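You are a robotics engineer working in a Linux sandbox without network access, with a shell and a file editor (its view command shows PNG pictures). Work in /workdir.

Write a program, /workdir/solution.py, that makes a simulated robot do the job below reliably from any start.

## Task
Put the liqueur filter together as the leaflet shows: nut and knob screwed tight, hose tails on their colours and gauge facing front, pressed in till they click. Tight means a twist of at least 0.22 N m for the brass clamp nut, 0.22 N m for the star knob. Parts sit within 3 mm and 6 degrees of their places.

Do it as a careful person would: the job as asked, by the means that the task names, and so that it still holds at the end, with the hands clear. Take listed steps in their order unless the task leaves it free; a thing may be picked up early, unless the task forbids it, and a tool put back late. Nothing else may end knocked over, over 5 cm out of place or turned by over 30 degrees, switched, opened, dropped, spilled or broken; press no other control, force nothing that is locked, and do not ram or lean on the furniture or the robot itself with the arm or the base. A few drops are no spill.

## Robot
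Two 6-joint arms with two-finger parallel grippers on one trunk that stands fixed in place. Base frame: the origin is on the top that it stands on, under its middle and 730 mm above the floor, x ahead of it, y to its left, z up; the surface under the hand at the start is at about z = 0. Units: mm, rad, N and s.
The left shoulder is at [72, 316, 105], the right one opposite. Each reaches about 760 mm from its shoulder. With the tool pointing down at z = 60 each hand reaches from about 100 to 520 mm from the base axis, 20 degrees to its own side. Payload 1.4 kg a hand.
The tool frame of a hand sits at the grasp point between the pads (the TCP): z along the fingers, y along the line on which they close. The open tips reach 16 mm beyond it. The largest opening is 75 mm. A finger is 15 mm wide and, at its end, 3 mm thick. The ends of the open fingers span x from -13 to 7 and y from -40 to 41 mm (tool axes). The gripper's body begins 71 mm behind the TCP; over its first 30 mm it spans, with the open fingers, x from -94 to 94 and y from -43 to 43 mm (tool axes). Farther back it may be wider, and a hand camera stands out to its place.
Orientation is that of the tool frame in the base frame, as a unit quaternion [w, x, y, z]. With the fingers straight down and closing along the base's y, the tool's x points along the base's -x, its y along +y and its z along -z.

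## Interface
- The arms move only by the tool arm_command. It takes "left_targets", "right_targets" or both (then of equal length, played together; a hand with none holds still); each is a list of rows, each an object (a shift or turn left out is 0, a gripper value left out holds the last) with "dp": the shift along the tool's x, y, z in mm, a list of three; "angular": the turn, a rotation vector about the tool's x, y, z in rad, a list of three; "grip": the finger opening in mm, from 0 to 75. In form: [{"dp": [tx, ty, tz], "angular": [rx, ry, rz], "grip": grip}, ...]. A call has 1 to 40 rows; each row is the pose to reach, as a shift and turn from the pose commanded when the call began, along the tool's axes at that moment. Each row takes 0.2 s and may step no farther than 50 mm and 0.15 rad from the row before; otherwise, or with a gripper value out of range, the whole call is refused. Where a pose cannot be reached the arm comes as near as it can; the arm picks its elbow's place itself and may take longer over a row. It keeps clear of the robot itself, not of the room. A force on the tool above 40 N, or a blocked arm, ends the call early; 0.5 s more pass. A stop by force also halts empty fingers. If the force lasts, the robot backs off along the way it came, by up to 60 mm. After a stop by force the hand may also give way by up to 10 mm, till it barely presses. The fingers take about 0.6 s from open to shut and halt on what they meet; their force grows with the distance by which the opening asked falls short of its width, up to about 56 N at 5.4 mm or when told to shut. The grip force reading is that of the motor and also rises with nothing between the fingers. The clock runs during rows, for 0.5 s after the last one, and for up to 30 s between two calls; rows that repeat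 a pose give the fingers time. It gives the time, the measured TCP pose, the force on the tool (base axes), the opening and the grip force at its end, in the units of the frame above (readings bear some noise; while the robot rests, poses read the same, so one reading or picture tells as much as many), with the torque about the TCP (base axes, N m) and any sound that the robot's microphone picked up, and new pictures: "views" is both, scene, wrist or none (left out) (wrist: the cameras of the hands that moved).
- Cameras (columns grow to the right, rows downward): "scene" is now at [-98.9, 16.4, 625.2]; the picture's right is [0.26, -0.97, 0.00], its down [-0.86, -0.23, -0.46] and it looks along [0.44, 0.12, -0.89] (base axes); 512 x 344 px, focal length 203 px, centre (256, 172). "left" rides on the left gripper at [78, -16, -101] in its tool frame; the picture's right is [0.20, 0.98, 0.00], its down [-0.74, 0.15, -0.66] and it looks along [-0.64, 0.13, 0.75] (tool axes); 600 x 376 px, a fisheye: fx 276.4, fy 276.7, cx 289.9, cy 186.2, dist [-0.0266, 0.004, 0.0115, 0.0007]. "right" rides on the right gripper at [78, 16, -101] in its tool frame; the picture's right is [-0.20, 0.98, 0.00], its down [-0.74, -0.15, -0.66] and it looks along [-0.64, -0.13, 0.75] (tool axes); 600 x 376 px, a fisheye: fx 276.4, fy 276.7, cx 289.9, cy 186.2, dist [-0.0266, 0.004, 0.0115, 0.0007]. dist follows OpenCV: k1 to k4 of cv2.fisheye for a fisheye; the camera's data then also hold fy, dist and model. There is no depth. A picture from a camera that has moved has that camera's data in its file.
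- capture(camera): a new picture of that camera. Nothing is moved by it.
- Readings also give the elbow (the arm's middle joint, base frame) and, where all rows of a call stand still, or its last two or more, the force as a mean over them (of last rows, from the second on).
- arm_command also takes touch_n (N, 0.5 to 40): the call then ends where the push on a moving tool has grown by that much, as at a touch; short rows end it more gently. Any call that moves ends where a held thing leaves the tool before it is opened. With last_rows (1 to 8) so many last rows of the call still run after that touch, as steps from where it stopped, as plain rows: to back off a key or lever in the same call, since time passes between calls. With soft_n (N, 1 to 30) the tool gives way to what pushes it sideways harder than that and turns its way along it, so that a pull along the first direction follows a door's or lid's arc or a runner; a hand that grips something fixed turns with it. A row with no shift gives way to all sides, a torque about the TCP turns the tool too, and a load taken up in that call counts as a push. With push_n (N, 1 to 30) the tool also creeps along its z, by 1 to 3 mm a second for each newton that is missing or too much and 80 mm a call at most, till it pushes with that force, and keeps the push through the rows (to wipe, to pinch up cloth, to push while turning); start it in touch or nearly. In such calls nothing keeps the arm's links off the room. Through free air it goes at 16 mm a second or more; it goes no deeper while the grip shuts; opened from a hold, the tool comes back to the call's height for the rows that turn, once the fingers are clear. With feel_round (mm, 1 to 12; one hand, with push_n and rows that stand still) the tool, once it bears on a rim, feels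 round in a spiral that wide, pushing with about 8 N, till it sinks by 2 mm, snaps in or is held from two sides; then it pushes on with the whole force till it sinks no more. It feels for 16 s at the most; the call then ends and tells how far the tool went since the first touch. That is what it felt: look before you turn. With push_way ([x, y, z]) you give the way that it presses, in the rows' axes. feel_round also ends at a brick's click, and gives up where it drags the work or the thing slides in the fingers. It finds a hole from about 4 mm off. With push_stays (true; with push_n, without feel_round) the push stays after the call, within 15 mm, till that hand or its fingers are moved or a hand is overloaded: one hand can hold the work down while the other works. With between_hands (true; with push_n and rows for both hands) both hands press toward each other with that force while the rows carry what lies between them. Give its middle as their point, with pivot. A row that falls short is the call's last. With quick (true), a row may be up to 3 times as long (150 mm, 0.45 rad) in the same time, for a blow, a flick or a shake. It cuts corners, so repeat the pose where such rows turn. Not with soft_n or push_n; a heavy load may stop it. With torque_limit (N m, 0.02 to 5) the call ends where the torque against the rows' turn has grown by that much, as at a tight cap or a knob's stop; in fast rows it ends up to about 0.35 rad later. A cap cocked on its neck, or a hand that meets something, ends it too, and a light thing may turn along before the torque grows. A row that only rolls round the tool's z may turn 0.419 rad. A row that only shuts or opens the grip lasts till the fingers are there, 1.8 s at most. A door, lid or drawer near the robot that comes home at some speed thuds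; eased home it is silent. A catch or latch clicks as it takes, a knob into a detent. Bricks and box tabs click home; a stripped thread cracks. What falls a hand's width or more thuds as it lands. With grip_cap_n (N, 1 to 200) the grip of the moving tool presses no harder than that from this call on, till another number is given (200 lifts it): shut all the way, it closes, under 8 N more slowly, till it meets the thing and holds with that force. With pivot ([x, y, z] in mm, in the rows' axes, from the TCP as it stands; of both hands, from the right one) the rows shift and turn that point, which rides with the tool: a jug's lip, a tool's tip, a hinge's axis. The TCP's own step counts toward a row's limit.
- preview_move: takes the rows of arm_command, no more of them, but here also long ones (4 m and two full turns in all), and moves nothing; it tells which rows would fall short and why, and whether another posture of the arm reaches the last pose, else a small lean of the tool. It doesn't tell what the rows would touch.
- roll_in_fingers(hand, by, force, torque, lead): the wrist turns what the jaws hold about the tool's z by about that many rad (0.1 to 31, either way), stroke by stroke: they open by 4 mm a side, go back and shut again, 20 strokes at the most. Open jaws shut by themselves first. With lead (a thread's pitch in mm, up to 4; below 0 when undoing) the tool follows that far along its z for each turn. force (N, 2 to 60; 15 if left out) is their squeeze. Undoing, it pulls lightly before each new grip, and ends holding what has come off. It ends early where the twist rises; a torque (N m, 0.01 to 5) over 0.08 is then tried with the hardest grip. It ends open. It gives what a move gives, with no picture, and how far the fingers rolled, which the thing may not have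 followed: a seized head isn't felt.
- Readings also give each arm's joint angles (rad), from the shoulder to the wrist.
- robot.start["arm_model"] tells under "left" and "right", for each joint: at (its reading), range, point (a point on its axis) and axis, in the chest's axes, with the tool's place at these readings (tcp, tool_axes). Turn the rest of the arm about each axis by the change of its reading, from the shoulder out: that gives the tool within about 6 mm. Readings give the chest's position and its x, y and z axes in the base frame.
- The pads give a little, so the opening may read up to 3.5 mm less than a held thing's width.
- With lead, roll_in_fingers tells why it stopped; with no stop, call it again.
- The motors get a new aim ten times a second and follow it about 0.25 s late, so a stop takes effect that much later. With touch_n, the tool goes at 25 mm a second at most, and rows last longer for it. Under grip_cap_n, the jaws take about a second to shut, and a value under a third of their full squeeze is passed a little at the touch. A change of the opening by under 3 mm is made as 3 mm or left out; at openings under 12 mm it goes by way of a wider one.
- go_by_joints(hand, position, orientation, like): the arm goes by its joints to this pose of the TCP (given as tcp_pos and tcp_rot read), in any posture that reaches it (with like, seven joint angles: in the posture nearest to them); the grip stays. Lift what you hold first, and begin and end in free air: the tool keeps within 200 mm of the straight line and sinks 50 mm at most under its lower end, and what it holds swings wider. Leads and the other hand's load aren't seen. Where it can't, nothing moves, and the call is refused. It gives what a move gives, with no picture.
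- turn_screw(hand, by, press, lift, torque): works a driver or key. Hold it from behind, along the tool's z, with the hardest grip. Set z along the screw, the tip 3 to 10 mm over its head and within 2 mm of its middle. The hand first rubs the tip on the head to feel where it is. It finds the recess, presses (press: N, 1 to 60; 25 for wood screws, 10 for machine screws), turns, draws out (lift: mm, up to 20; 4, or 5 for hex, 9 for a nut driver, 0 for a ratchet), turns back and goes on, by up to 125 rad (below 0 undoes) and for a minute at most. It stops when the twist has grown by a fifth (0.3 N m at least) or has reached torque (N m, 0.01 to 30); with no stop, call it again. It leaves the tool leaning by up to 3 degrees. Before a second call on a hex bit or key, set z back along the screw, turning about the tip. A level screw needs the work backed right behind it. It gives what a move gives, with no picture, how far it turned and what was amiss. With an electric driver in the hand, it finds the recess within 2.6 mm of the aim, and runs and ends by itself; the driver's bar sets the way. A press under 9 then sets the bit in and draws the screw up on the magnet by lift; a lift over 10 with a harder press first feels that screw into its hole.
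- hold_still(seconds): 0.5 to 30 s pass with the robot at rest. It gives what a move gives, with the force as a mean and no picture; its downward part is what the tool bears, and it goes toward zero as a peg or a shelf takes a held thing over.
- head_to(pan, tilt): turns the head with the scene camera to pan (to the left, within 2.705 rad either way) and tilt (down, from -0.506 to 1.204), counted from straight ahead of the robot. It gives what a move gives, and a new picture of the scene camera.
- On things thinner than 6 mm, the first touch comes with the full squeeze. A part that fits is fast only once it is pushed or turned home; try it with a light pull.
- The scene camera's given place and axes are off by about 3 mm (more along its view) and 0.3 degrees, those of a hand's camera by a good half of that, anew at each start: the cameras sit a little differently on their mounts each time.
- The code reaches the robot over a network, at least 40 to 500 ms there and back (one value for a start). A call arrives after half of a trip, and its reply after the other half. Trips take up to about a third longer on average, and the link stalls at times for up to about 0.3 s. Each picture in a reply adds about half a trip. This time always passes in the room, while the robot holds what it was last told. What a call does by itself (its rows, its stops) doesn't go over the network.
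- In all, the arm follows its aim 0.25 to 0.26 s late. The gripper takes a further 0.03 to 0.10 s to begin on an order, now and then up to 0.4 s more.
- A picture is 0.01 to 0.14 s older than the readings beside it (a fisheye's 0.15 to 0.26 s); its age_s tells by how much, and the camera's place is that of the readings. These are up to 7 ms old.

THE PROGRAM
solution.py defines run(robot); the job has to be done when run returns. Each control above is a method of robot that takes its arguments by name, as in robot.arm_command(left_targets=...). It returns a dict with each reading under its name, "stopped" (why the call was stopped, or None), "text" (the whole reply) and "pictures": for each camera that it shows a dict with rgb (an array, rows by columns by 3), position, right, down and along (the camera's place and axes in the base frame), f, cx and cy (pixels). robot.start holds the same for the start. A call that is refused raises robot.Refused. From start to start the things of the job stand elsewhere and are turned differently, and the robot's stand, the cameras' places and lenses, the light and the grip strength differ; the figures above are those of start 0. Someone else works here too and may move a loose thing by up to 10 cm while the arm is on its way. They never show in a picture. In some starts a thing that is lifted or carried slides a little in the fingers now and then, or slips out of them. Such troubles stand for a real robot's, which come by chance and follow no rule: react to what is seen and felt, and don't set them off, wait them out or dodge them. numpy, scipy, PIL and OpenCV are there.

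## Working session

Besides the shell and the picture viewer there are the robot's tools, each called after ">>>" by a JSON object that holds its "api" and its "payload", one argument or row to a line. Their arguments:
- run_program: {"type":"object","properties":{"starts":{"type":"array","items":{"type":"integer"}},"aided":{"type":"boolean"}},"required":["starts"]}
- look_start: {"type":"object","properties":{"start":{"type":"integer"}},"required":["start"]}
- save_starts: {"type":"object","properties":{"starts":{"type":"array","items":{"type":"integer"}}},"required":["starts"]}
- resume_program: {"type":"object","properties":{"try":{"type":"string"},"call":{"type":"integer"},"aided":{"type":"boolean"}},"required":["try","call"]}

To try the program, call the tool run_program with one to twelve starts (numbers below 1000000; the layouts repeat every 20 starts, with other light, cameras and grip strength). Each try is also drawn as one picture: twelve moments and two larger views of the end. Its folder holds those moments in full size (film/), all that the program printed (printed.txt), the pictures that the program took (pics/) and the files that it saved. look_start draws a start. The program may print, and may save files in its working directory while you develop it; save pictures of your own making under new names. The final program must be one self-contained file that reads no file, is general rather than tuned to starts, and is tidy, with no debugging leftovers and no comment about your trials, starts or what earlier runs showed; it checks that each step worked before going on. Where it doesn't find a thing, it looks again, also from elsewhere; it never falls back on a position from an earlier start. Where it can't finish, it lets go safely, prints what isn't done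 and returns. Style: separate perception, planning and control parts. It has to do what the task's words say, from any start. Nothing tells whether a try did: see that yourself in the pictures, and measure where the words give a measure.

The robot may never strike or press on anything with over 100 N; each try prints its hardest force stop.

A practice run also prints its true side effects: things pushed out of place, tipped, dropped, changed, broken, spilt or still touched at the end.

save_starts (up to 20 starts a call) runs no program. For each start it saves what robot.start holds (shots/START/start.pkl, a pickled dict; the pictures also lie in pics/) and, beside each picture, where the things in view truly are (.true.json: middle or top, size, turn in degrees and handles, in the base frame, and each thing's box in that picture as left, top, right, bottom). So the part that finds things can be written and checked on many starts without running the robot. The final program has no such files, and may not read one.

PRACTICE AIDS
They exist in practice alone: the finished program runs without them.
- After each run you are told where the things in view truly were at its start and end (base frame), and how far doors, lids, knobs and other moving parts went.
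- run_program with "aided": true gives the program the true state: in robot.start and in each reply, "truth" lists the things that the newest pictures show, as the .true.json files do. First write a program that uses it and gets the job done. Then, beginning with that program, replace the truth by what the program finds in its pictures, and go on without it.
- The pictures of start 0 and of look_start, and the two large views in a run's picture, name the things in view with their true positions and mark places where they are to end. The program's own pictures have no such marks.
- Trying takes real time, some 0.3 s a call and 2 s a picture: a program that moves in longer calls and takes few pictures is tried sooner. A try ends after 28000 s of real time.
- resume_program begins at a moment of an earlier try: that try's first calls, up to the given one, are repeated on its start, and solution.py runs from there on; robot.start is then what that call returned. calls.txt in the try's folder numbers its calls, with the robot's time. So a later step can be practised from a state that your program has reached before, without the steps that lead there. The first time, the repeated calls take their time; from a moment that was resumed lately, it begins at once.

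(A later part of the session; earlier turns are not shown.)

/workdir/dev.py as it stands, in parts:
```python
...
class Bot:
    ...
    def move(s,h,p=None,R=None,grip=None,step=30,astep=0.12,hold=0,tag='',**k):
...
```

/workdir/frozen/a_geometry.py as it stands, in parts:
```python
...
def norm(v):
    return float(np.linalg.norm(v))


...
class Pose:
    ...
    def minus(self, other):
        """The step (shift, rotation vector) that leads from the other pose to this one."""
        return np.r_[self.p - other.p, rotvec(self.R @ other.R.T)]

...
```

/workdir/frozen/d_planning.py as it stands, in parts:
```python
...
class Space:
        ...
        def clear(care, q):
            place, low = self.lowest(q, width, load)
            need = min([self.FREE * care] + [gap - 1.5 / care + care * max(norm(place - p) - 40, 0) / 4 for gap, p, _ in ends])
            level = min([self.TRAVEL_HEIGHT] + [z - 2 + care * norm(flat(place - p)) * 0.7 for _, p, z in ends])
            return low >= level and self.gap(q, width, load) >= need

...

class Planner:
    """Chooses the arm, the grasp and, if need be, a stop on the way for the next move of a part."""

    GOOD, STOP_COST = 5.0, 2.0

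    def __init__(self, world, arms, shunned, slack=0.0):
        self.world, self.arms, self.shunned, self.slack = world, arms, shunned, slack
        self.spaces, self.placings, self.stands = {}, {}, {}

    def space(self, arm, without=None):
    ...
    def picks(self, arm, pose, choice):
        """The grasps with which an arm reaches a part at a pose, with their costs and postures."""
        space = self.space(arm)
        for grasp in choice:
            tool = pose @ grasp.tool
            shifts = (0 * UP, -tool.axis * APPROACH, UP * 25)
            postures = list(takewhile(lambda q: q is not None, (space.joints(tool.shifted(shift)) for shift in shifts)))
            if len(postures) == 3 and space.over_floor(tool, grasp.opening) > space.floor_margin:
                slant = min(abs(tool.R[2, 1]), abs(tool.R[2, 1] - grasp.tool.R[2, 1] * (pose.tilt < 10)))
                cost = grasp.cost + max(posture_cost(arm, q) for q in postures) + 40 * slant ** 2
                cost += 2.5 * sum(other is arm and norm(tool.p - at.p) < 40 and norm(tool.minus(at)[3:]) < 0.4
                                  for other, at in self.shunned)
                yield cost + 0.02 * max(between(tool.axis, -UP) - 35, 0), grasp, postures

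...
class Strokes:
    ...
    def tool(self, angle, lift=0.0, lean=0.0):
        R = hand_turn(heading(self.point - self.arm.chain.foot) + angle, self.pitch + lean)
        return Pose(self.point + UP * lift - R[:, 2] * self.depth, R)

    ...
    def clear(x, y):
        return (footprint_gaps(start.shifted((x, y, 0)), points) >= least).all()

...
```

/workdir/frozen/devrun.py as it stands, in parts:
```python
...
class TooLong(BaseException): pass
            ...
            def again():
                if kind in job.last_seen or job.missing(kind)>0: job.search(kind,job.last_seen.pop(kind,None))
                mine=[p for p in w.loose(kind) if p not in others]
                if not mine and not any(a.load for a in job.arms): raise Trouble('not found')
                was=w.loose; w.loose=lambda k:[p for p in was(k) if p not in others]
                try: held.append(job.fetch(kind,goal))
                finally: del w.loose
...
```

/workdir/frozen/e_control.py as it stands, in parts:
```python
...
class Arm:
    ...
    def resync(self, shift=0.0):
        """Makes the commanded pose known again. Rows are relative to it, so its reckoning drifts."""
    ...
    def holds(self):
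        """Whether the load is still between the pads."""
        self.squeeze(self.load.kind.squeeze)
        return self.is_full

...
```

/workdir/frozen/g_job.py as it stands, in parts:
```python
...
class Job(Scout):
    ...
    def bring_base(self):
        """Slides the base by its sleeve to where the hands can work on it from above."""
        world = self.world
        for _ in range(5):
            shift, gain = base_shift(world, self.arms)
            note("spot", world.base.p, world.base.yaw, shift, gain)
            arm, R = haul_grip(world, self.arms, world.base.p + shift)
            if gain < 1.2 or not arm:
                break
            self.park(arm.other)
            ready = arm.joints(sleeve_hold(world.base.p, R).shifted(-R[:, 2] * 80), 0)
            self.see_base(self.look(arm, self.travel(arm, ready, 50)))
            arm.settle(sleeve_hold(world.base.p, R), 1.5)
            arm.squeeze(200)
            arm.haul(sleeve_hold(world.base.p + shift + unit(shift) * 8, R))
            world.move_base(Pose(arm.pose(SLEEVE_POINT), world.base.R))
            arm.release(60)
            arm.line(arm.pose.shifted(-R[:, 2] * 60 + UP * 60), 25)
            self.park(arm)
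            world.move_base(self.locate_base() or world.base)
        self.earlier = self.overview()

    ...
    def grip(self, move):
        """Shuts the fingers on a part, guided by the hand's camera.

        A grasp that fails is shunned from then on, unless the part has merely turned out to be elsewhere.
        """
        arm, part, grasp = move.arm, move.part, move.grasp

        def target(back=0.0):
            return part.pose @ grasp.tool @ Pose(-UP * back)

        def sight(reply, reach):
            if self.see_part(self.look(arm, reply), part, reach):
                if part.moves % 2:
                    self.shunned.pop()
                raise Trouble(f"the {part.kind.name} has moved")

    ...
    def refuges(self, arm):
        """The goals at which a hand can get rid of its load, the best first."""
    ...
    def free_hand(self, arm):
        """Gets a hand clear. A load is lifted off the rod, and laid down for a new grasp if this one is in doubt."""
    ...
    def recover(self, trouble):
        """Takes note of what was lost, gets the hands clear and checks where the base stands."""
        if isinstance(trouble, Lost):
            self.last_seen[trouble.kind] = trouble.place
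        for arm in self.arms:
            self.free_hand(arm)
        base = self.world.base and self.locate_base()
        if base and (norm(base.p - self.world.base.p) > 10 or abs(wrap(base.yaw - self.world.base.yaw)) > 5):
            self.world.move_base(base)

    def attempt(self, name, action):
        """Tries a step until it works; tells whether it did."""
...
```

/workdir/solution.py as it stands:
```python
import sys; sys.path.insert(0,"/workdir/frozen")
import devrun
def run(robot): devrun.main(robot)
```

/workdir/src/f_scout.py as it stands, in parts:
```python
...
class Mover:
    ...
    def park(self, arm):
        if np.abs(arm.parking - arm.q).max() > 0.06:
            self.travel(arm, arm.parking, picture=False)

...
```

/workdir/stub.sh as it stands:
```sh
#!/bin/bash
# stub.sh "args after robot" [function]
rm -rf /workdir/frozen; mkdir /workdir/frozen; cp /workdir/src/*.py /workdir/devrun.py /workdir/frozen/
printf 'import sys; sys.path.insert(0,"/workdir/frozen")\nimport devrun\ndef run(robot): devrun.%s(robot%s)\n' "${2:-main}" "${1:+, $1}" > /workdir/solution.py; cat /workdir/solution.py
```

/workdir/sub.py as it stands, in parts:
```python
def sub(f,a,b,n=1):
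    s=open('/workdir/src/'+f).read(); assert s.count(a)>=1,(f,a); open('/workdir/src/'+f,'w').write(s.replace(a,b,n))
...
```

```bash
cd /workdir && grep -n "shunned\|TRIES\|attempt(" *.py src/*.py | grep -v "^solution\|^t[0-9]" | cut -c1-170; sed -n '/^def restore/,$p' devrun.py
```

```text
devrun.py:94:                if not job.attempt(name,action):
devrun.py:107:        job.raise_arms(); job.TRIES=4
devrun.py:108:        for i,(name,action) in enumerate(job.steps()[:2]): note('STEP',i,name); job.attempt(name,action)
devrun.py:112:            if not job.attempt('fetch '+n,lambda:got.append(job.fetch(kind,goal))): res.append(n+':nofetch'); continue
devrun.py:133:            ok=job.attempt('again '+n,again); res.append(n+(':ok' if ok else ':FAIL'))
devrun.py:135:                arm=held[0][0]; tell('held',kind,arm.pose(arm.load.middle)); job.attempt('down '+n,lambda:arm.load and job.put_down(arm,*job.refuges(arm)))
devrun.py:147:        job.raise_arms(); job.TRIES=4
devrun.py:148:        for i,(name,action) in enumerate(job.steps()[:2]): note('STEP',i,name); job.attempt(name,action)
devrun.py:154:            checkpoint(job,2); note('STEP',2,'wrong'); res.append(job.attempt('wrong',wrong)); f_scout.is_reversed=real
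devrun.py:155:            checkpoint(job,3); note('STEP',3,'right'); res.append(job.attempt('right',lambda:job.stack(DISC,STACK_HEIGHTS[0]))); del w.loose
devrun.py:165:            checkpoint(job,4); note('STEP',4,'wrong'); res.append(job.attempt('wrong',turn))
devrun.py:168:            checkpoint(job,5); note('STEP',5,'right'); res.append(job.attempt('right',right))
sim.py:53:            if not job.attempt(name,action): note('FAILED',name)
src/d_planning.py:448:    def __init__(self, world, arms, shunned, slack=0.0):
src/d_planning.py:449:        self.world, self.arms, self.shunned, self.slack = world, arms, shunned, slack
src/d_planning.py:468:                                  for other, at in self.shunned)
src/g_job.py:10:    TRIES, TWIST = 9, 0.45
src/g_job.py:14:        self.shunned, self.last_seen = [], {}
src/g_job.py:45:        A grasp that fails is shunned from then on, unless the part has merely turned out to be elsewhere.
src/g_job.py:55:                    self.shunned.pop()
src/g_job.py:60:        self.shunned.append((arm, target()))
src/g_job.py:76:        self.shunned.pop()
src/g_job.py:136:        planners = (Planner(world, self.arms, self.shunned, slack) for slack in (0, 0.6))
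src/g_job.py:243:        move = Planner(self.world, self.arms, self.shunned, 0.6).direct(part, goal)
src/g_job.py:414:    def attempt(self, name, action):
src/g_job.py:417:        for _ in range(self.TRIES):
src/g_job.py:432:            self.attempt("take the hand clear", lambda: self.free_hand(arm))
src/g_job.py:434:            self.attempt("set down a part", lambda: arm.load and self.put_down(arm, *self.refuges(arm)))
src/g_job.py:435:            self.attempt("take the hand clear", lambda: self.park(arm))
src/g_job.py:442:        done = list(takewhile(lambda step: self.attempt(*step), ordered))
src/g_job.py:444:            done += [step for step in free if self.attempt(*step)]
def restore(robot,path,index):
    st,rd,A,W=pickle.loads(pickle.load(open(path+'/cks.pkl','rb'))[index]); up=lambda p:p and Part([k for k in KINDS if k.name==p[0]][0],p[1],p[2])
    class R: start=st
    job=Job(R); job.link.readings.update(rd)
    if robot: job.link.robot=robot; job.link.readings.update(robot.start)
    for a,d in zip(job.arms,A): vars(a).update(d); a.load=up(a.load)
    w=job.world; w.base=W['base']; w.parts=[up(p) for p in W['parts']]; w.add_boards([(BOWL_BOARD if b else DISC_BOARD,p) for b,p in W['boards']])
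    if W.get('earlier'): P,o=W['earlier']; job.earlier=View(P,camera_pose(P)); job.earlier.outlines=o
    return job
def ghost(job):
    w=job.world
    for k,z in ((BOWL,BOWL_SEAT),(KNOB,KNOB_SEAT)): w.parts.append(Part(k,w.base@Pose(UP*z),True))
def main(robot,path=None,first=0,last=99,skip=()):
    job=restore(robot,path,first) if path else Job(robot); CLOCK[0]=job.link; t0=time.process_time(); said=builtins.print; builtins.print=lambda *a,**k:None; out='done'
    try:
        if not path: job.raise_arms()
        for i,(name,action) in enumerate(job.steps()):
            if i in skip:
                if i==14: ghost(job)
            elif first<=i<=last:
                checkpoint(job,i); note('STEP',i,name,'t=%.1f'%job.link.readings['t'])
                if not job.attempt(name,action):
                    out='FAILED '+name
                    if i<15: break
        checkpoint(job,last+1); note('END','t=%.1f'%job.link.readings['t'])
        if last==99: job.finish()
    except TooLong: out='CUT'; checkpoint(job,50)
    except Exception: note('CRASH',traceback.format_exc()); out='CRASH'
    builtins.print=said
    open('trace.txt','w').write('\n'.join(TRACE)+'\n'); open('log.txt','w').write('\n'.join(LOG)+'\n'); pickle.dump(CKS,open('cks.pkl','wb')); dump_kept(); print(out,'cpu %.0f'%(time.process_time()-t0))
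def drops(robot,names,seed=0):
    job=Job(robot); CLOCK[0]=job.link; said=builtins.print; builtins.print=lambda *a,**k:None; res=[]
    rng=np.random.default_rng(int(abs(robot.start['left_tcp_pos'][0])*100)+seed); w=job.world
    try:
        job.raise_arms(); job.TRIES=4
        for i,(name,action) in enumerate(job.steps()[:2]): note('STEP',i,name); job.attempt(name,action)
        for i,n in enumerate(names.split()):
            kind=globals()[n]; goal={BOWL:rod_goal(BOWL_SEAT,4),KNOB:rod_goal(KNOB_SEAT,THREAD_TRAVEL,70),NUT:rod_goal(NUT_SEAT+10,6),SEAL:rod_goal(DECK,32)}.get(kind) or (port_goal(kind) if kind in FITTINGS else stack_goal(kind,52))
            got=[]; checkpoint(job,2+i); note('STEP',2+i,n,'t=%.1f'%job.link.readings['t'])
            if not job.attempt('fetch '+n,lambda:got.append(job.fetch(kind,goal))): res.append(n+':nofetch'); continue
            arm,way=got[0]; u=rng.uniform(.3,.85); top=(w.base@way.seat).shifted(UP*goal.entry)@arm.load.pose.inv; start=arm.pose.p
            job.park(arm.other); mid=Pose(flat(start+(top.p-start)*u)+UP*(start[2]+(max(top.p[2],170)-start[2])*min(1,u+.3)),top.R)
            q=arm.joints(mid,0)
            if q is None or Space(w,arm).gap(q,arm.width,arm.load)<10: q=raised(arm,arm.joints(top,-.02),top.p[2]+12)
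            try: job.travel(arm,q,picture=False)
            except Trouble as e: note('travel',e)
            if arm.load:
                q2=arm.q+[0,0,0,rng.uniform(-.45,.1),rng.uniform(-.2,.2),0]; arm.follow([np.clip(q2,arm.chain.low+.1,arm.chain.high-.1)],25)
                q3=arm.q+[.07*np.sign(cross(arm.pose.p-arm.chain.foot,top.p-arm.pose.p)[2]),0,0,0,0,0]; arm.follow([q3],20,grip=opened(arm.held_width))
            job.link.call('hold_still',seconds=1.5); job.recover(Trouble('dropped'))
            for x in TRUTH['last']:
                if x['name']==RN[kind] and all(norm(p.middle-vec(*x['centre']))>12 for p in w.parts): note('   TRUE fell',n,x['centre'],'tilt',x.get('tilt'))
            others=w.loose(kind); held=[]
            def again():
                if kind in job.last_seen or job.missing(kind)>0: job.search(kind,job.last_seen.pop(kind,None))
                mine=[p for p in w.loose(kind) if p not in others]
                if not mine and not any(a.load for a in job.arms): raise Trouble('not found')
                was=w.loose; w.loose=lambda k:[p for p in was(k) if p not in others]
                try: held.append(job.fetch(kind,goal))
                finally: del w.loose
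            ok=job.attempt('again '+n,again); res.append(n+(':ok' if ok else ':FAIL'))
            if ok:
                arm=held[0][0]; tell('held',kind,arm.pose(arm.load.middle)); job.attempt('down '+n,lambda:arm.load and job.put_down(arm,*job.refuges(arm)))
            else:
                job.finish()
        job.finish(); note('END','t=%.1f'%job.link.readings['t'])
    except BaseException: note('CRASH',traceback.format_exc())
    builtins.print=said
    open('trace.txt','w').write('\n'.join(TRACE)+'\n'); open('log.txt','w').write('\n'.join(LOG)+'\n'); pickle.dump(CKS,open('cks.pkl','wb')); dump_kept(); print(' '.join(res))

def flips(robot,names):
    import f_scout
    job=Job(robot); CLOCK[0]=job.link; said=builtins.print; builtins.print=lambda *a,**k:None; res=[]; w=job.world
    try:
        job.raise_arms(); job.TRIES=4
        for i,(name,action) in enumerate(job.steps()[:2]): note('STEP',i,name); job.attempt(name,action)
        if 'DISC' in names:
            discs=sorted(w.loose(DISC),key=lambda p:abs(norm(p.middle-job.arms[0].chain.foot)-260)); others=discs[1:]; was=w.loose; w.loose=lambda k:[p for p in was(k) if p not in others]
            discs[0].pose=discs[0].pose@Pose(UP*9.8,spin(EY,180)); real=f_scout.is_reversed; f_scout.is_reversed=lambda v,p:real(v,p) and False
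            def wrong():
                arm,_=job.fetch(DISC,stack_goal(DISC,52)); job.put_down(arm,*job.refuges(arm))
            checkpoint(job,2); note('STEP',2,'wrong'); res.append(job.attempt('wrong',wrong)); f_scout.is_reversed=real
            checkpoint(job,3); note('STEP',3,'right'); res.append(job.attempt('right',lambda:job.stack(DISC,STACK_HEIGHTS[0]))); del w.loose
        if 'KNOB' in names:
            def turn():
                for _ in range(4):
                    for arm in job.arms:
                        if arm.load: job.put_down(arm,*job.refuges(arm))
                    job.search(KNOB,job.last_seen.pop(KNOB,None)); part=w.loose(KNOB)[0]
                    if part.pose.tilt>150: return
                    goal=Goal(table_seats(w,job.arms,part,[SIDEWAYS if part.pose.tilt<45 else spin(EY,170)]),30,on_base=False); P=Planner(w,job.arms,[])
                    move=P.direct(part,goal) or P.relay(part,goal); job.take(move); job.put_down(move.arm,move.goal,*job.refuges(move.arm))
            checkpoint(job,4); note('STEP',4,'wrong'); res.append(job.attempt('wrong',turn))
            def right():
                arm,_=job.fetch(KNOB,rod_goal(KNOB_SEAT,THREAD_TRAVEL,70)); job.put_down(arm,*job.refuges(arm))
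            checkpoint(job,5); note('STEP',5,'right'); res.append(job.attempt('right',right))
        job.finish(); note('END','t=%.1f'%job.link.readings['t'])
    except BaseException: note('CRASH',traceback.format_exc())
    builtins.print=said
    open('trace.txt','w').write('\n'.join(TRACE)+'\n'); open('log.txt','w').write('\n'.join(LOG)+'\n'); pickle.dump(CKS,open('cks.pkl','wb')); dump_kept(); print(res)
```

```bash
cd /workdir && python3 - <<'EOF'
from sub import *
sub('d_planning.py','''class Planner:
''','''class Setbacks:
    """What has gone wrong, so that other grasps get their turn: by arm, tool poses that missed and holds that gave trouble."""

    def __init__(self):
        self.misses, self.holds = [], []

    def cost(self, arm, tool, grasp):
        """The cost of trying the same again. The first trouble with a hold is put down to chance."""
        misses = sum(other is arm and norm(tool.p - at.p) < 40 and norm(tool.minus(at)[3:]) < 0.4 for other, at in self.misses)
        troubles = sum(other is arm and norm(grasp.held.minus(held)[3:]) < 0.3 for other, held in self.holds)
        return 2.5 * misses + 2 * max(troubles - 1, 0)


class Planner:
''')
sub('d_planning.py','''    def __init__(self, world, arms, shunned, slack=0.0):
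        self.world, self.arms, self.shunned, self.slack = world, arms, shunned, slack''','''    def __init__(self, world, arms, setbacks, slack=0.0):
        self.world, self.arms, self.setbacks, self.slack = world, arms, setbacks, slack''')
sub('d_planning.py','''                cost += 2.5 * sum(other is arm and norm(tool.p - at.p) < 40 and norm(tool.minus(at)[3:]) < 0.4
                                  for other, at in self.shunned)
''','''                cost += self.setbacks.cost(arm, tool, grasp)
''')
sub('g_job.py','TRIES, TWIST = 9, 0.45','TRIES, TWIST = 16, 0.45')
sub('g_job.py','self.shunned, self.last_seen = [], {}','self.setbacks, self.last_hold, self.last_seen = Setbacks(), None, {}')
sub('g_job.py','''        arm, part, grasp = move.arm, move.part, move.grasp

        def target''','''        arm, part, grasp, misses = move.arm, move.part, move.grasp, self.setbacks.misses

        def target''')
sub('g_job.py','''                    self.shunned.pop()
''','''                    misses.pop()
''')
sub('g_job.py','''        self.park(arm.other)
        arm.resync()
        self.shunned.append((arm, target()))
''','''        self.last_hold = None
        self.park(arm.other)
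        arm.resync()
        misses.append((arm, target()))
''')
sub('g_job.py','''        self.shunned.pop()
''','''        self.last_hold = arm, grasp.held
        misses.pop()
''')
sub('g_job.py','self.shunned','self.setbacks',5)
sub('g_job.py','''            self.last_seen[trouble.kind] = trouble.place
''','''            self.last_seen[trouble.kind] = trouble.place
        if self.last_hold:
            self.setbacks.holds.append(self.last_hold)
        if not any(arm.load for arm in self.arms):
            self.last_hold = None
''')
sub('g_job.py','''    def attempt(self, name, action):
        """Tries a step until it works; tells whether it did."""
        trouble = None
        for _ in range(self.TRIES):''','''    def attempt(self, name, action, tries=None):
        """Tries a step until it works; tells whether it did."""
        trouble = self.last_hold = None
        self.setbacks.holds.clear()
        for _ in range(tries or self.TRIES):''')
sub('g_job.py','lambda: self.free_hand(arm))','lambda: self.free_hand(arm), 3)')
sub('g_job.py','*self.refuges(arm)))\n            self.attempt("take the hand clear", lambda: self.park(arm))','*self.refuges(arm)), 3)\n            self.attempt("take the hand clear", lambda: self.park(arm), 3)')
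EOF
sed -n '/STEP 2 /,/STEP 3 /p;/STEP 10 /,/STEP 11 /p' runs/059_start443/log.txt | grep -v " rate " | cut -c1-220 | grep -B6 -A3 TROUBLE;  sed -n '/STEP 2 /,/STEP 3 /p' runs/059_start444/log.txt | grep -v " rate " | cut -c1-150 | grep -B6 -A6 TROUBLE; grep -B4 -A3 STOPPED runs/059_start459/log.txt | grep -v "stroke\|twist\|torque" | cut -c1-200 | head -20
```

```text
  106 plan seal [319.5 -51.9  17. ] left 2.43 (42, 0, 0, 0, (0.0), (-37.6), (7.5)) 26 direct
  115 see seal 0.91 0.86 1.00 [-6.3 -5.9  5.4 -0.9  0.1  0. ] #18
  119 see seal 0.88 0.82 0.94 [ 1.  -0.3  0.7 -0.2 -0.   0. ] #19
  124 at [-0.5 -0.8  0.6 -0.3  0.1 -0. ]
  126 width 6.80 11.70
  128 STOPPED stopped in row 6 (left hand): the held thing left the tool; the commanded pose is now the measured one
  129 TROUBLE lay in the seal the seal did not come up with the hand
  140 located 0.81 [296.4 147.1   0.1] 25.93
  142 changes [([250.8, 577.7,  20. ]), ([216.5, 504.8,  20. ]), ([283.5, -81.1,  65.1])] #20 #21
  146 found seal [] #22 #23
--
  651 see clamp nut 0.92 0.89 1.00 [-0.   0.6 -0.   0.   0.  -0. ] #117
  656 at [ 0.8  0.4 -1.2  0.2 -0.3  0.2]
  658 width 35.40 28.10
  660 load 0.89 0.72 [ 0.6  0.1  0.4 -0.1  0.2  0. ] #118
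  662 STOPPED stopped in row 4 (left hand): the held thing left the tool; the commanded pose is now the measured one
  663 short stopped in row 4 (left hand): the held thing left the tool; the commanded pose is now the measured one []
  665 TROUBLE put on the clamp nut the left arm was stopped on its way
  672 located 0.82 [296.2 147.1   0.1] 25.92
  674 changes [([258.5, 113.7,  20. ]), ([248.7, 575.5,  20. ]), ([ 44.4, 482.2,  20. ]), ([230.3, 451.6,  96.5])] #119 #120
  683 found clamp nut [] #121 #122
  162 plan seal [ 382.2 -219.9   15.7] left 2.10 (48, 0, 0, 0, (0.0), (37.6), (7.5)) 26 direct
  174 see seal 0.93 0.90 1.00 [ 2.6 -2.4  6.2 -0.2 -0.1  0. ] #21
  183 see seal 0.91 0.89 0.98 [-1.4 -0.6  0.9 -0.1  0.  -0. ] #22
  188 at [ 0.8 -0.8  4.8 -0.2 -0.2  0. ]
  190 STOPPED stopped in row 1 (left hand): the held thing left the tool; the commanded pose is now the measured one
  191 width 0.00 2.10
  194 TROUBLE lay in the seal the fingers missed the seal
  204 located 0.78 [198.7  22.1   0.1] -170.48
  206 changes [([ 383.4, -222.9,   22.8])] #23 #24
  211 found seal [(([ 381.5, -219.7,   17.6]), 0)]
  211 plan seal [ 381.5 -219.7   17.6] left 2.10 (48, 0, 0, 0, (0.0), (-37.6), (7.5)) 26 direct
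  225 see seal 0.91 0.90 1.00 [ 2.4 -2.   4.2 -0.2  0.1 -0. ] #25
  233 see seal 0.87 0.84 0.97 [-0.5  0.   0.6 -0.1  0.   0. ] #26
 1836 pushed 6.10
 1838 press 6 [-0.2 -1.3  3.8 -0.1 -0.3 -0. ] [2.2, 0.4, 9.7]
 1840 press 12 [-0.2 -1.6  1.8  0.  -0.3 -0.1] [-0.4, -0.6, 14.2]
 1842 press 17 [-0.9 -2.   0.1 -0.4 -0.1 -0. ] [-1.1, -1.5, 16.2]
 1843 STOPPED stopped in row 5 (right hand): the force on the tool passed its limit at 40 N (the readings are from after the stop); the commanded pose is now the me
 1843 HEARD snap
 1844 press 22 [ 0.2 -1.3  0.4 -0.   0.2 -0.2] [0.2, 0.5, -0.1]
 1848    TRUE let go yellow tail [-0.1  0.8 53. ] tilt 1 yaw -150 [28.0, 77.0]
```

```bash
cd /workdir && ./stub.sh "skip=range(2,15),last=15"
```

```text
import sys; sys.path.insert(0,"/workdir/frozen")
import devrun
def run(robot): devrun.main(robot, skip=range(2,15),last=15)
```

>>> {"api": "run_program", "payload": {
  "starts": [445,447,467,487,465,479],
  "aided": true
}}

```text
start 445: the program ran to its end; ended at 343 s after 98 calls; force stops 0; side effects: none; picture: runs/060_start445/film.png
truly, at the start (base frame, mm): filter base middle [407.0, -4.0, 81.0], turned 78.0 degrees; drain disc middle [401.0, 379.0, 13.0], turned 90.0 degrees; filter pad middle [326.0, 379.0, 18.0], turned 90.0 degrees; drain disc middle [401.0, 289.0, 13.0], turned 90.0 degrees; filter pad middle [326.0, 289.0, 18.0], turned 90.0 degrees; drain disc middle [412.0, 208.0, 13.0], turned -55.0 degrees; filter pad middle [326.0, 199.0, 18.0], turned 90.0 degrees; drain disc middle [213.0, 402.0, 12.0], turned -79.0 degrees; bowl seal middle [392.0, -238.0, 19.0], turned 86.0 degrees; filter bowl middle [446.0, -406.0, 60.0], turned -98.0 degrees; brass clamp nut middle [251.0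, 289.0, 15.0], turned 90.0 degrees; star knob middle [244.0, 167.0, 21.0], turned 161.0 degrees; blue hose tail middle [274.0, -173.0, 20.0], turned 33.0 degrees; yellow hose tail middle [272.0, -292.0, 33.0], turned -94.0 degrees; pressure gauge middle [219.0, -306.0, 17.0], turned 22.0 degrees; bowl board middle [357.0, -298.0, 10.0], turned -94.0 degrees
truly, at the end (base frame, mm): filter base middle [157.0, -9.0, 81.0], turned 72.0 degrees; drain disc middle [401.0, 379.0, 13.0], turned 90.0 degrees; filter pad middle [326.0, 379.0, 18.0], turned 90.0 degrees; drain disc middle [401.0, 289.0, 13.0], turned 90.0 degrees; filter pad middle [326.0, 289.0, 18.0], turned 90.0 degrees; drain disc middle [412.0, 208.0, 13.0], turned -55.0 degrees; filter pad middle [326.0, 199.0, 18.0], turned 90.0 degrees; drain disc middle [213.0, 402.0, 12.0], turned -79.0 degrees; bowl seal middle [392.0, -238.0, 19.0], turned 86.0 degrees; filter bowl middle [446.0, -406.0, 60.0], turned -98.0 degrees; brass clamp nut middle [251.0, 289.0, 15.0], turned 90.0 degrees; star knob middle [244.0, 167.0, 21.0], turned 161.0 degrees; blue hose tail middle [274.0, -173.0, 20.0], turned 33.0 degrees; yellow hose tail middle [272.0, -292.0, 33.0], turned -94.0 degrees; pressure gauge middle [105.0, -76.0, 64.0], turned 72.0 degrees; disc board middle [326.0, 289.0, 11.0], turned -90.0 degrees
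done cpu 151

start 447: the program ran to its end; ended at 350 s after 96 calls; force stops 0; side effects: none; picture: runs/060_start447/film.png
truly, at the start (base frame, mm): filter base middle [354.0, -78.0, 81.0], turned -91.0 degrees; drain disc middle [404.0, 320.0, 13.0], turned 87.0 degrees; filter pad middle [326.0, 279.0, 18.0], turned 90.0 degrees; drain disc middle [401.0, 189.0, 13.0], turned 90.0 degrees; filter pad middle [326.0, 189.0, 18.0], turned 90.0 degrees; drain disc middle [401.0, 99.0, 13.0], turned 90.0 degrees; filter pad middle [326.0, 99.0, 18.0], turned 90.0 degrees; drain disc middle [83.0, 155.0, 5.0], turned 173.0 degrees; bowl seal middle [385.0, -334.0, 19.0], turned 85.0 degrees; filter bowl middle [462.0, -463.0, 60.0], turned -1.0 degrees; brass clamp nut middle [256.0, 161.0, 15.0], turned -136.0 degrees; star knob middle [251.0, 99.0, 21.0], turned 90.0 degrees; blue hose tail middle [261.0, -241.0, 12.0], turned 127.0 degrees; yellow hose tail middle [264.0, -386.0, 33.0], turned -95.0 degrees; pressure gauge middle [204.0, -430.0, 20.0], turned -5.0 degrees; bowl board middle [349.0, -393.0, 10.0], turned -95.0 degrees
truly, at the end (base frame, mm): filter base middle [271.0, -88.0, 81.0], turned -90.0 degrees; drain disc middle [404.0, 320.0, 13.0], turned 87.0 degrees; filter pad middle [326.0, 279.0, 18.0], turned 90.0 degrees; drain disc middle [401.0, 189.0, 13.0], turned 90.0 degrees; filter pad middle [326.0, 189.0, 18.0], turned 90.0 degrees; drain disc middle [401.0, 99.0, 13.0], turned 90.0 degrees; filter pad middle [326.0, 99.0, 18.0], turned 90.0 degrees; drain disc middle [83.0, 155.0, 5.0], turned 173.0 degrees; bowl seal middle [385.0, -334.0, 19.0], turned 85.0 degrees; filter bowl middle [462.0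, -463.0, 60.0], turned -1.0 degrees; brass clamp nut middle [256.0, 161.0, 15.0], turned -136.0 degrees; star knob middle [251.0, 99.0, 21.0], turned 90.0 degrees; blue hose tail middle [261.0, -241.0, 12.0], turned 127.0 degrees; yellow hose tail middle [264.0, -386.0, 33.0], turned -95.0 degrees; pressure gauge middle [299.0, -8.0, 64.0], turned -90.0 degrees; disc board middle [326.0, 189.0, 11.0], turned -90.0 degrees
done cpu 180

start 467: the program ran to its end; ended at 410 s after 114 calls; force stops 0; side effects: none; picture: runs/060_start467/film.png
truly, at the start (base frame, mm): filter base middle [354.0, -78.0, 81.0], turned -91.0 degrees; drain disc middle [404.0, 320.0, 13.0], turned 87.0 degrees; filter pad middle [326.0, 279.0, 18.0], turned 90.0 degrees; drain disc middle [401.0, 189.0, 13.0], turned 90.0 degrees; filter pad middle [326.0, 189.0, 18.0], turned 90.0 degrees; drain disc middle [401.0, 99.0, 13.0], turned 90.0 degrees; filter pad middle [326.0, 99.0, 18.0], turned 90.0 degrees; drain disc middle [83.0, 155.0, 5.0], turned 173.0 degrees; bowl seal middle [385.0, -334.0, 19.0], turned 85.0 degrees; filter bowl middle [462.0, -463.0, 60.0], turned -1.0 degrees; brass clamp nut middle [256.0, 161.0, 15.0], turned -136.0 degrees; star knob middle [251.0, 99.0, 21.0], turned 90.0 degrees; blue hose tail middle [261.0, -241.0, 12.0], turned 127.0 degrees; yellow hose tail middle [264.0, -386.0, 33.0], turned -95.0 degrees; pressure gauge middle [204.0, -430.0, 20.0], turned -5.0 degrees; bowl board middle [349.0, -393.0, 10.0], turned -95.0 degrees
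truly, at the end (base frame, mm): filter base middle [255.0, -88.0, 81.0], turned -98.0 degrees; drain disc middle [404.0, 320.0, 13.0], turned 87.0 degrees; filter pad middle [326.0, 279.0, 18.0], turned 90.0 degrees; drain disc middle [401.0, 189.0, 13.0], turned 90.0 degrees; filter pad middle [326.0, 189.0, 18.0], turned 90.0 degrees; drain disc middle [401.0, 99.0, 13.0], turned 90.0 degrees; filter pad middle [326.0, 99.0, 18.0], turned 90.0 degrees; drain disc middle [83.0, 155.0, 5.0], turned 173.0 degrees; bowl seal middle [385.0, -334.0, 19.0], turned 85.0 degrees; filter bowl middle [462.0, -463.0, 60.0], turned -1.0 degrees; brass clamp nut middle [256.0, 161.0, 15.0], turned -136.0 degrees; star knob middle [251.0, 99.0, 21.0], turned 90.0 degrees; blue hose tail middle [261.0, -241.0, 12.0], turned 127.0 degrees; yellow hose tail middle [264.0, -386.0, 33.0], turned -95.0 degrees; pressure gauge middle [294.0, -13.0, 64.0], turned -98.0 degrees; disc board middle [326.0, 189.0, 11.0], turned -90.0 degrees
done cpu 174

start 487: the program ran to its end; ended at 446 s after 121 calls; force stops 0; side effects: none; picture: runs/060_start487/film.png
truly, at the start (base frame, mm): filter base middle [354.0, -78.0, 81.0], turned -91.0 degrees; drain disc middle [404.0, 320.0, 13.0], turned 87.0 degrees; filter pad middle [326.0, 279.0, 18.0], turned 90.0 degrees; drain disc middle [401.0, 189.0, 13.0], turned 90.0 degrees; filter pad middle [326.0, 189.0, 18.0], turned 90.0 degrees; drain disc middle [401.0, 99.0, 13.0], turned 90.0 degrees; filter pad middle [326.0, 99.0, 18.0], turned 90.0 degrees; drain disc middle [83.0, 155.0, 5.0], turned 173.0 degrees; bowl seal middle [385.0, -334.0, 19.0], turned 85.0 degrees; filter bowl middle [462.0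, -463.0, 60.0], turned -1.0 degrees; brass clamp nut middle [256.0, 161.0, 15.0], turned -136.0 degrees; star knob middle [251.0, 99.0, 21.0], turned 90.0 degrees; blue hose tail middle [261.0, -241.0, 12.0], turned 127.0 degrees; yellow hose tail middle [264.0, -386.0, 33.0], turned -95.0 degrees; pressure gauge middle [204.0, -430.0, 20.0], turned -5.0 degrees; bowl board middle [349.0, -393.0, 10.0], turned -95.0 degrees
truly, at the end (base frame, mm): filter base middle [258.0, -89.0, 81.0], turned -90.0 degrees; drain disc middle [404.0, 320.0, 13.0], turned 87.0 degrees; filter pad middle [326.0, 279.0, 18.0], turned 90.0 degrees; drain disc middle [401.0, 189.0, 13.0], turned 90.0 degrees; filter pad middle [326.0, 189.0, 18.0], turned 90.0 degrees; drain disc middle [401.0, 99.0, 13.0], turned 90.0 degrees; filter pad middle [326.0, 99.0, 18.0], turned 90.0 degrees; drain disc middle [83.0, 155.0, 5.0], turned 173.0 degrees; bowl seal middle [385.0, -334.0, 19.0], turned 85.0 degrees; filter bowl middle [462.0, -463.0, 60.0], turned -1.0 degrees; brass clamp nut middle [256.0, 161.0, 15.0], turned -136.0 degrees; star knob middle [251.0, 99.0, 21.0], turned 90.0 degrees; blue hose tail middle [261.0, -241.0, 12.0], turned 127.0 degrees; yellow hose tail middle [264.0, -386.0, 33.0], turned -95.0 degrees; pressure gauge middle [286.0, -9.0, 64.0], turned -90.0 degrees; disc board middle [326.0, 189.0, 11.0], turned -90.0 degrees
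done cpu 242

start 465: the program ran to its end; ended at 540 s after 134 calls; force stops 0; side effects: none; picture: runs/060_start465/film.png
truly, at the start (base frame, mm): filter base middle [407.0, -4.0, 81.0], turned 78.0 degrees; drain disc middle [401.0, 379.0, 13.0], turned 90.0 degrees; filter pad middle [326.0, 379.0, 18.0], turned 90.0 degrees; drain disc middle [401.0, 289.0, 13.0], turned 90.0 degrees; filter pad middle [326.0, 289.0, 18.0], turned 90.0 degrees; drain disc middle [412.0, 208.0, 13.0], turned -55.0 degrees; filter pad middle [326.0, 199.0, 18.0], turned 90.0 degrees; drain disc middle [213.0, 402.0, 12.0], turned -79.0 degrees; bowl seal middle [392.0, -238.0, 19.0], turned 86.0 degrees; filter bowl middle [446.0, -406.0, 60.0], turned -98.0 degrees; brass clamp nut middle [251.0, 289.0, 15.0], turned 90.0 degrees; star knob middle [244.0, 167.0, 21.0], turned 161.0 degrees; blue hose tail middle [274.0, -173.0, 20.0], turned 33.0 degrees; yellow hose tail middle [272.0, -292.0, 33.0], turned -94.0 degrees; pressure gauge middle [219.0, -306.0, 17.0], turned 22.0 degrees; bowl board middle [357.0, -298.0, 10.0], turned -94.0 degrees
truly, at the end (base frame, mm): filter base middle [170.0, -9.0, 81.0], turned 72.0 degrees; drain disc middle [401.0, 379.0, 13.0], turned 90.0 degrees; filter pad middle [326.0, 379.0, 18.0], turned 90.0 degrees; drain disc middle [401.0, 289.0, 13.0], turned 90.0 degrees; filter pad middle [326.0, 289.0, 18.0], turned 90.0 degrees; drain disc middle [412.0, 208.0, 13.0], turned -55.0 degrees; filter pad middle [326.0, 199.0, 18.0], turned 90.0 degrees; drain disc middle [213.0, 402.0, 12.0], turned -79.0 degrees; bowl seal middle [392.0, -238.0, 19.0], turned 86.0 degrees; filter bowl middle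 [446.0, -406.0, 60.0], turned -98.0 degrees; brass clamp nut middle [251.0, 289.0, 15.0], turned 90.0 degrees; star knob middle [244.0, 167.0, 21.0], turned 161.0 degrees; blue hose tail middle [275.0, -173.0, 20.0], turned 33.0 degrees; yellow hose tail middle [273.0, -292.0, 33.0], turned -94.0 degrees; pressure gauge middle [119.0, -77.0, 64.0], turned 72.0 degrees; disc board middle [326.0, 289.0, 11.0], turned -90.0 degrees
done cpu 285

start 479: the program ran to its end; ended at 418 s after 114 calls; force stops 0; side effects: none; picture: runs/060_start479/film.png
truly, at the start (base frame, mm): filter base middle [301.0, 168.0, 81.0], turned 1.0 degrees; drain disc middle [352.0, 539.0, 13.0], turned 92.0 degrees; filter pad middle [277.0, 536.0, 18.0], turned 92.0 degrees; drain disc middle [355.0, 449.0, 13.0], turned 92.0 degrees; filter pad middle [281.0, 446.0, 18.0], turned 92.0 degrees; drain disc middle [383.0, 336.0, 13.0], turned -2.0 degrees; filter pad middle [284.0, 356.0, 18.0], turned 92.0 degrees; drain disc middle [28.0, 513.0, 5.0], turned 134.0 degrees; bowl seal middle [333.0, -68.0, 19.0], turned 90.0 degrees; filter bowl middle [413.0, -268.0, 58.0], turned 33.0 degrees; brass clamp nut middle [206.0, 443.0, 15.0], turned 92.0 degrees; star knob middle [209.0, 353.0, 21.0], turned 92.0 degrees; blue hose tail middle [209.0, -14.0, 20.0], turned -29.0 degrees; yellow hose tail middle [218.0, -131.0, 33.0], turned -90.0 degrees; pressure gauge middle [245.0, -265.0, 16.0], turned -17.0 degrees; disc board middle [281.0, 446.0, 11.0], turned -88.0 degrees
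truly, at the end (base frame, mm): filter base middle [255.0, 128.0, 81.0], turned 2.0 degrees; drain disc middle [355.0, 449.0, 13.0], turned 92.0 degrees; filter pad middle [281.0, 446.0, 18.0], turned 92.0 degrees; drain disc middle [383.0, 336.0, 13.0], turned -2.0 degrees; filter pad middle [284.0, 356.0, 18.0], turned 92.0 degrees; drain disc middle [28.0, 513.0, 5.0], turned 134.0 degrees; bowl seal middle [333.0, -68.0, 19.0], turned 90.0 degrees; filter bowl middle [413.0, -268.0, 58.0], turned 33.0 degrees; brass clamp nut middle [206.0, 443.0, 15.0], turned 92.0 degrees; star knob middle [209.0, 353.0, 21.0], turned 92.0 degrees; blue hose tail middle [209.0, -14.0, 20.0], turned -29.0 degrees; yellow hose tail middle [218.0, -131.0, 33.0], turned -90.0 degrees; pressure gauge middle [174.0, 153.0, 64.0], turned 2.0 degrees; bowl board middle [303.0, -131.0, 10.0], turned -90.0 degrees; disc board middle [281.0, 446.0, 11.0], turned -88.0 degrees; filter leaflet middle [584.0, 89.0, 133.0], turned -89.0 degrees
done cpu 132
```

```bash
cd /workdir; for d in runs/060*; do echo $d; sed -n '/STEP 15/,$p' $d/log.txt | grep "TROUBLE\|plan\|TRUE lined\|entered\|pushed" | cut -c1-130; done
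```

```text
runs/060_start445
  159 plan gauge [ 218.8 -307.1   17.7] right 13.49 (-105, 270, -25, 0, (0.0), (0.0), (34.0)) 53.70 table
  228 plan gauge [ 249.  -101.5   11.1] right 5.87 (-62, 270, 0, 0, (0.0), (0.0), (34.0)) 64 stand
  270    TRUE lined gauge [ 0.2  0.8 80. ] tilt 1 yaw -15 [45.0, 116.0]
  275 entered 3.68
  278 plan gauge [103.3 -76.7  70. ] right 2.07 (20, 90, -15, 0, (0.0), (0.0), (34.0)) 64 direct
  319    TRUE lined gauge [-0.4 -0.5 81. ] tilt 1 yaw 0 [45.0, 117.0]
  325 entered 1.40
runs/060_start447
  152 plan gauge [ 202.  -431.8   20.7] right 10.36 (-90, 0, 0, 0, (0.0), (0.0), (34.0)) 40 table
  221 plan gauge [ 431.7 -149.4   15.8] right 6.08 (35, 180, 0, 0, (0.0), (0.0), (34.0)) 40 stand
  276    TRUE lined gauge [ 2.  0. 79.] tilt 1 yaw -60 [44.0, 115.0]
  282 entered 4.70
  286 plan gauge [246.2  -6.5  66.9] left 2.10 (20, 90, -15, 0, (0.0), (0.0), (34.0)) 64 direct
  328    TRUE lined gauge [ 0. -1. 82.] tilt 0 yaw 0 [46.0, 117.0]
  334 entered 1.27
runs/060_start465
  222 plan gauge [ 218.4 -307.8   18.4] right 13.59 (-105, 270, -25, 0, (0.0), (0.0), (34.0)) 53.70 table
  276 TROUBLE press in the gauge the right arm was stopped on its way
  388 plan gauge [ 244.8 -219.8   26. ] right 8.04 (-62, 270, 0, 0, (0.0), (0.0), (34.0)) 64 stand
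  464    TRUE lined gauge [-0.4 -0.5 83. ] tilt 2 yaw -15 [47.0, 118.0]
  471 entered 2.93
  474 plan gauge [117.6 -77.3  69.6] right 1.76 (10, 90, -15, 0, (0.0), (0.0), (34.0)) 64 direct
  517    TRUE lined gauge [-1.1 -1.8 81. ] tilt 1 yaw 0 [45.0, 117.0]
  523 entered 3.72
runs/060_start467
  211 plan gauge [ 203.6 -433.    20.7] right 10.30 (-90, 0, 0, 0, (0.0), (0.0), (34.0)) 40 table
  282 plan gauge [ 411.  -171.1   15.2] right 6.14 (42, 180, 0, 0, (0.0), (0.0), (34.0)) 40 stand
  341    TRUE lined gauge [ 0.7 -1.3 81. ] tilt 1 yaw -61 [45.0, 116.0]
  347 entered 3.21
  350 plan gauge [241.4  -4.1  67.5] left 2.09 (20, 90, -15, 0, (0.0), (0.0), (34.0)) 64 direct
  390    TRUE lined gauge [ 0.6 -1.8 81. ] tilt 0 yaw 0 [46.0, 117.0]
  396 entered 4.73
runs/060_start479
  196 plan gauge [ 243.4 -263.4   16.4] right 9.72 (105, 270, 25, 0, (0.0), (0.0), (34.0)) 64 table
  272 plan gauge [111.9 -99.7   8.8] left 5.48 (-56, 90, 0, 0, (0.0), (0.0), (34.0)) 64 stand
  334    TRUE lined gauge [-0.1 -0.2 82. ] tilt 1 yaw -15 [46.0, 117.0]
  340 entered 3.06
  344 plan gauge [170.9 153.7  68.1] left 2.54 (-10, 270, -15, 0, (0.0), (0.0), (34.0)) 64 direct
  392    TRUE lined gauge [ 0.9 -0.2 85. ] tilt 1 yaw 0 [49.0, 121.0]
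  399 entered 3.09
runs/060_start487
  243 plan gauge [ 202.6 -432.    20.6] right 10.26 (-90, 0, 0, 0, (0.0), (0.0), (34.0)) 40 table
  314 plan gauge [ 381.3 -199.7   14.6] right 6.24 (35, 180, 0, 0, (0.0), (0.0), (34.0)) 40 stand
  367    TRUE lined gauge [ 3. -4. 82.] tilt 2 yaw -61 [46.0, 118.0]
  374 entered 3.62
  377 plan gauge [233.6  -8.8  67.1] left 2.10 (20, 90, -15, 0, (0.0), (0.0), (34.0)) 64 direct
  424    TRUE lined gauge [ 1. -2. 82.] tilt 0 yaw 0 [46.0, 118.0]
  430 entered 2.54
```

```bash
cd /workdir && python3 build.py && cat build.py && (python3 -m pyflakes solution.py 2>&1 | head); grep -n "note(\|keep(\|DEG\|TB()\|open(\|truth\|pickle" solution.py | head; awk 'length>130' solution.py | wc -l; sed -n 1,60p solution.py; python3 - <<'EOF'
import ast,re
s=open('/workdir/solution.py').read(); t=ast.parse(s)
names=[n.name for n in ast.walk(t) if isinstance(n,(ast.FunctionDef,ast.ClassDef))]+[x.id for n in t.body if isinstance(n,ast.Assign) for tg in n.targets for x in ast.walk(tg) if isinstance(x,ast.Name)]
print('unused:',[n for n in set(names) if len(re.findall(r'\b%s\b'%n,s))<2])
for f in ast.walk(t):
    if isinstance(f,ast.FunctionDef):
        st={x.id for x in ast.walk(f) if isinstance(x,ast.Name) and isinstance(x.ctx,ast.Store)}|{a.arg for a in f.args.args}; ld={x.id for x in ast.walk(f) if isinstance(x,ast.Name) and isinstance(x.ctx,ast.Load)}
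        u=st-ld-{'_','self'}
        if u: print(f.name,u)
meths=[m.name for c in t.body if isinstance(c,ast.ClassDef) for m in c.body if isinstance(m,ast.FunctionDef)]
attrs={x.attr for x in ast.walk(t) if isinstance(x,ast.Attribute)}
print([m for m in meths if m not in attrs and not m.startswith('__')])
EOF
grep -n "\.call(" solution.py | cut -c1-140
```

```text
2958 lines
"""Joins src/*.py into one file without the development notes."""
import ast,re,sys,glob
HEAD='''"""Puts the liqueur filter together as its leaflet shows.

Geometry and models describe the robot and the parts. Perception fits those models to the cameras'
pictures. Planning chooses grasps and free ways. Control moves the soft arms. The job goes through
the leaflet's steps, checks each one and tries again where it did not work.
"""
'''
def strip(src):
    tree=ast.parse(src); drop=set()
    def dev(n):
        if isinstance(n,ast.Expr) and isinstance(n.value,ast.Call) and getattr(n.value.func,'id','') in('note','keep'): return True
        return isinstance(n,(ast.For,ast.If)) and not n.orelse and all(dev(m) for m in n.body)
    for n in ast.walk(tree):
        if dev(n) or isinstance(n,ast.ImportFrom) and n.names[0].name=='*': drop|=set(range(n.lineno,n.end_lineno+1))
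    return '\n'.join(l for i,l in enumerate(src.split('\n'),1) if i not in drop).strip('\n')
out=HEAD+'\n\n\n'.join(strip(open(f).read()) for f in sorted(glob.glob('/workdir/src/[a-g]_*.py')))+'\n'
assert not re.search(r'\b(note|keep)\(|\bDEG\b',out); compile(out,'solution.py','exec')
open(sys.argv[1] if len(sys.argv)>1 else '/workdir/solution.py','w').write(out); print(len(out.split('\n')),'lines')
python3.13: No module named pyflakes
1
"""Puts the liqueur filter together as its leaflet shows.

Geometry and models describe the robot and the parts. Perception fits those models to the cameras'
pictures. Planning chooses grasps and free ways. Control moves the soft arms. The job goes through
the leaflet's steps, checks each one and tries again where it did not work.
"""
from copy import copy
from dataclasses import dataclass, replace
from functools import cached_property, lru_cache, partial
from itertools import islice, product, takewhile

import cv2
import numpy as np
from scipy.optimize import least_squares
from scipy.sparse.csgraph import dijkstra
from scipy.spatial import ConvexHull, cKDTree
from scipy.spatial.transform import Rotation

# ======================================================================================
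# Geometry
# ======================================================================================

EX, EY, UP = np.eye(3)
DOWN = np.diag([-1.0, 1, -1])
HANDS = ("left", "right")


def vec(*values):
    return np.array(values, float)


def unit(v):
    return v / (np.linalg.norm(v, axis=-1, keepdims=True) + 1e-12)


def norm(v):
    return float(np.linalg.norm(v))


def cross(a, b):
    return vec(a[1] * b[2] - a[2] * b[1], a[2] * b[0] - a[0] * b[2], a[0] * b[1] - a[1] * b[0])


def flat(v):
    return vec(v[0], v[1], 0)


def turn(rotvec):
    return cv2.Rodrigues(np.asarray(rotvec, float))[0]


def spin(axis, degrees):
    return turn(np.asarray(axis, float) * np.radians(degrees))


def rotvec(R):
    return Rotation.from_matrix(R).as_rotvec()


def swing(a, b):
unused: ['__call__', 'run', '__matmul__']
hand_shape {'hand'}
[]
2046:        reply = self.link.call(name, hand=self.hand, **arguments)
2054:            self.link.call("go_by_joints", hand=self.hand, position=self.aim.p.tolist(),
2083:            reply = self.link.call("arm_command", **{self.hand + "_targets": rows}, **extra)
2159:        reply = reply or self.link.call("capture", camera=self.hand)
2322:        picture = self.link.call("head_to", pan=pan, tilt=1.05)["pictures"]["scene"]
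```

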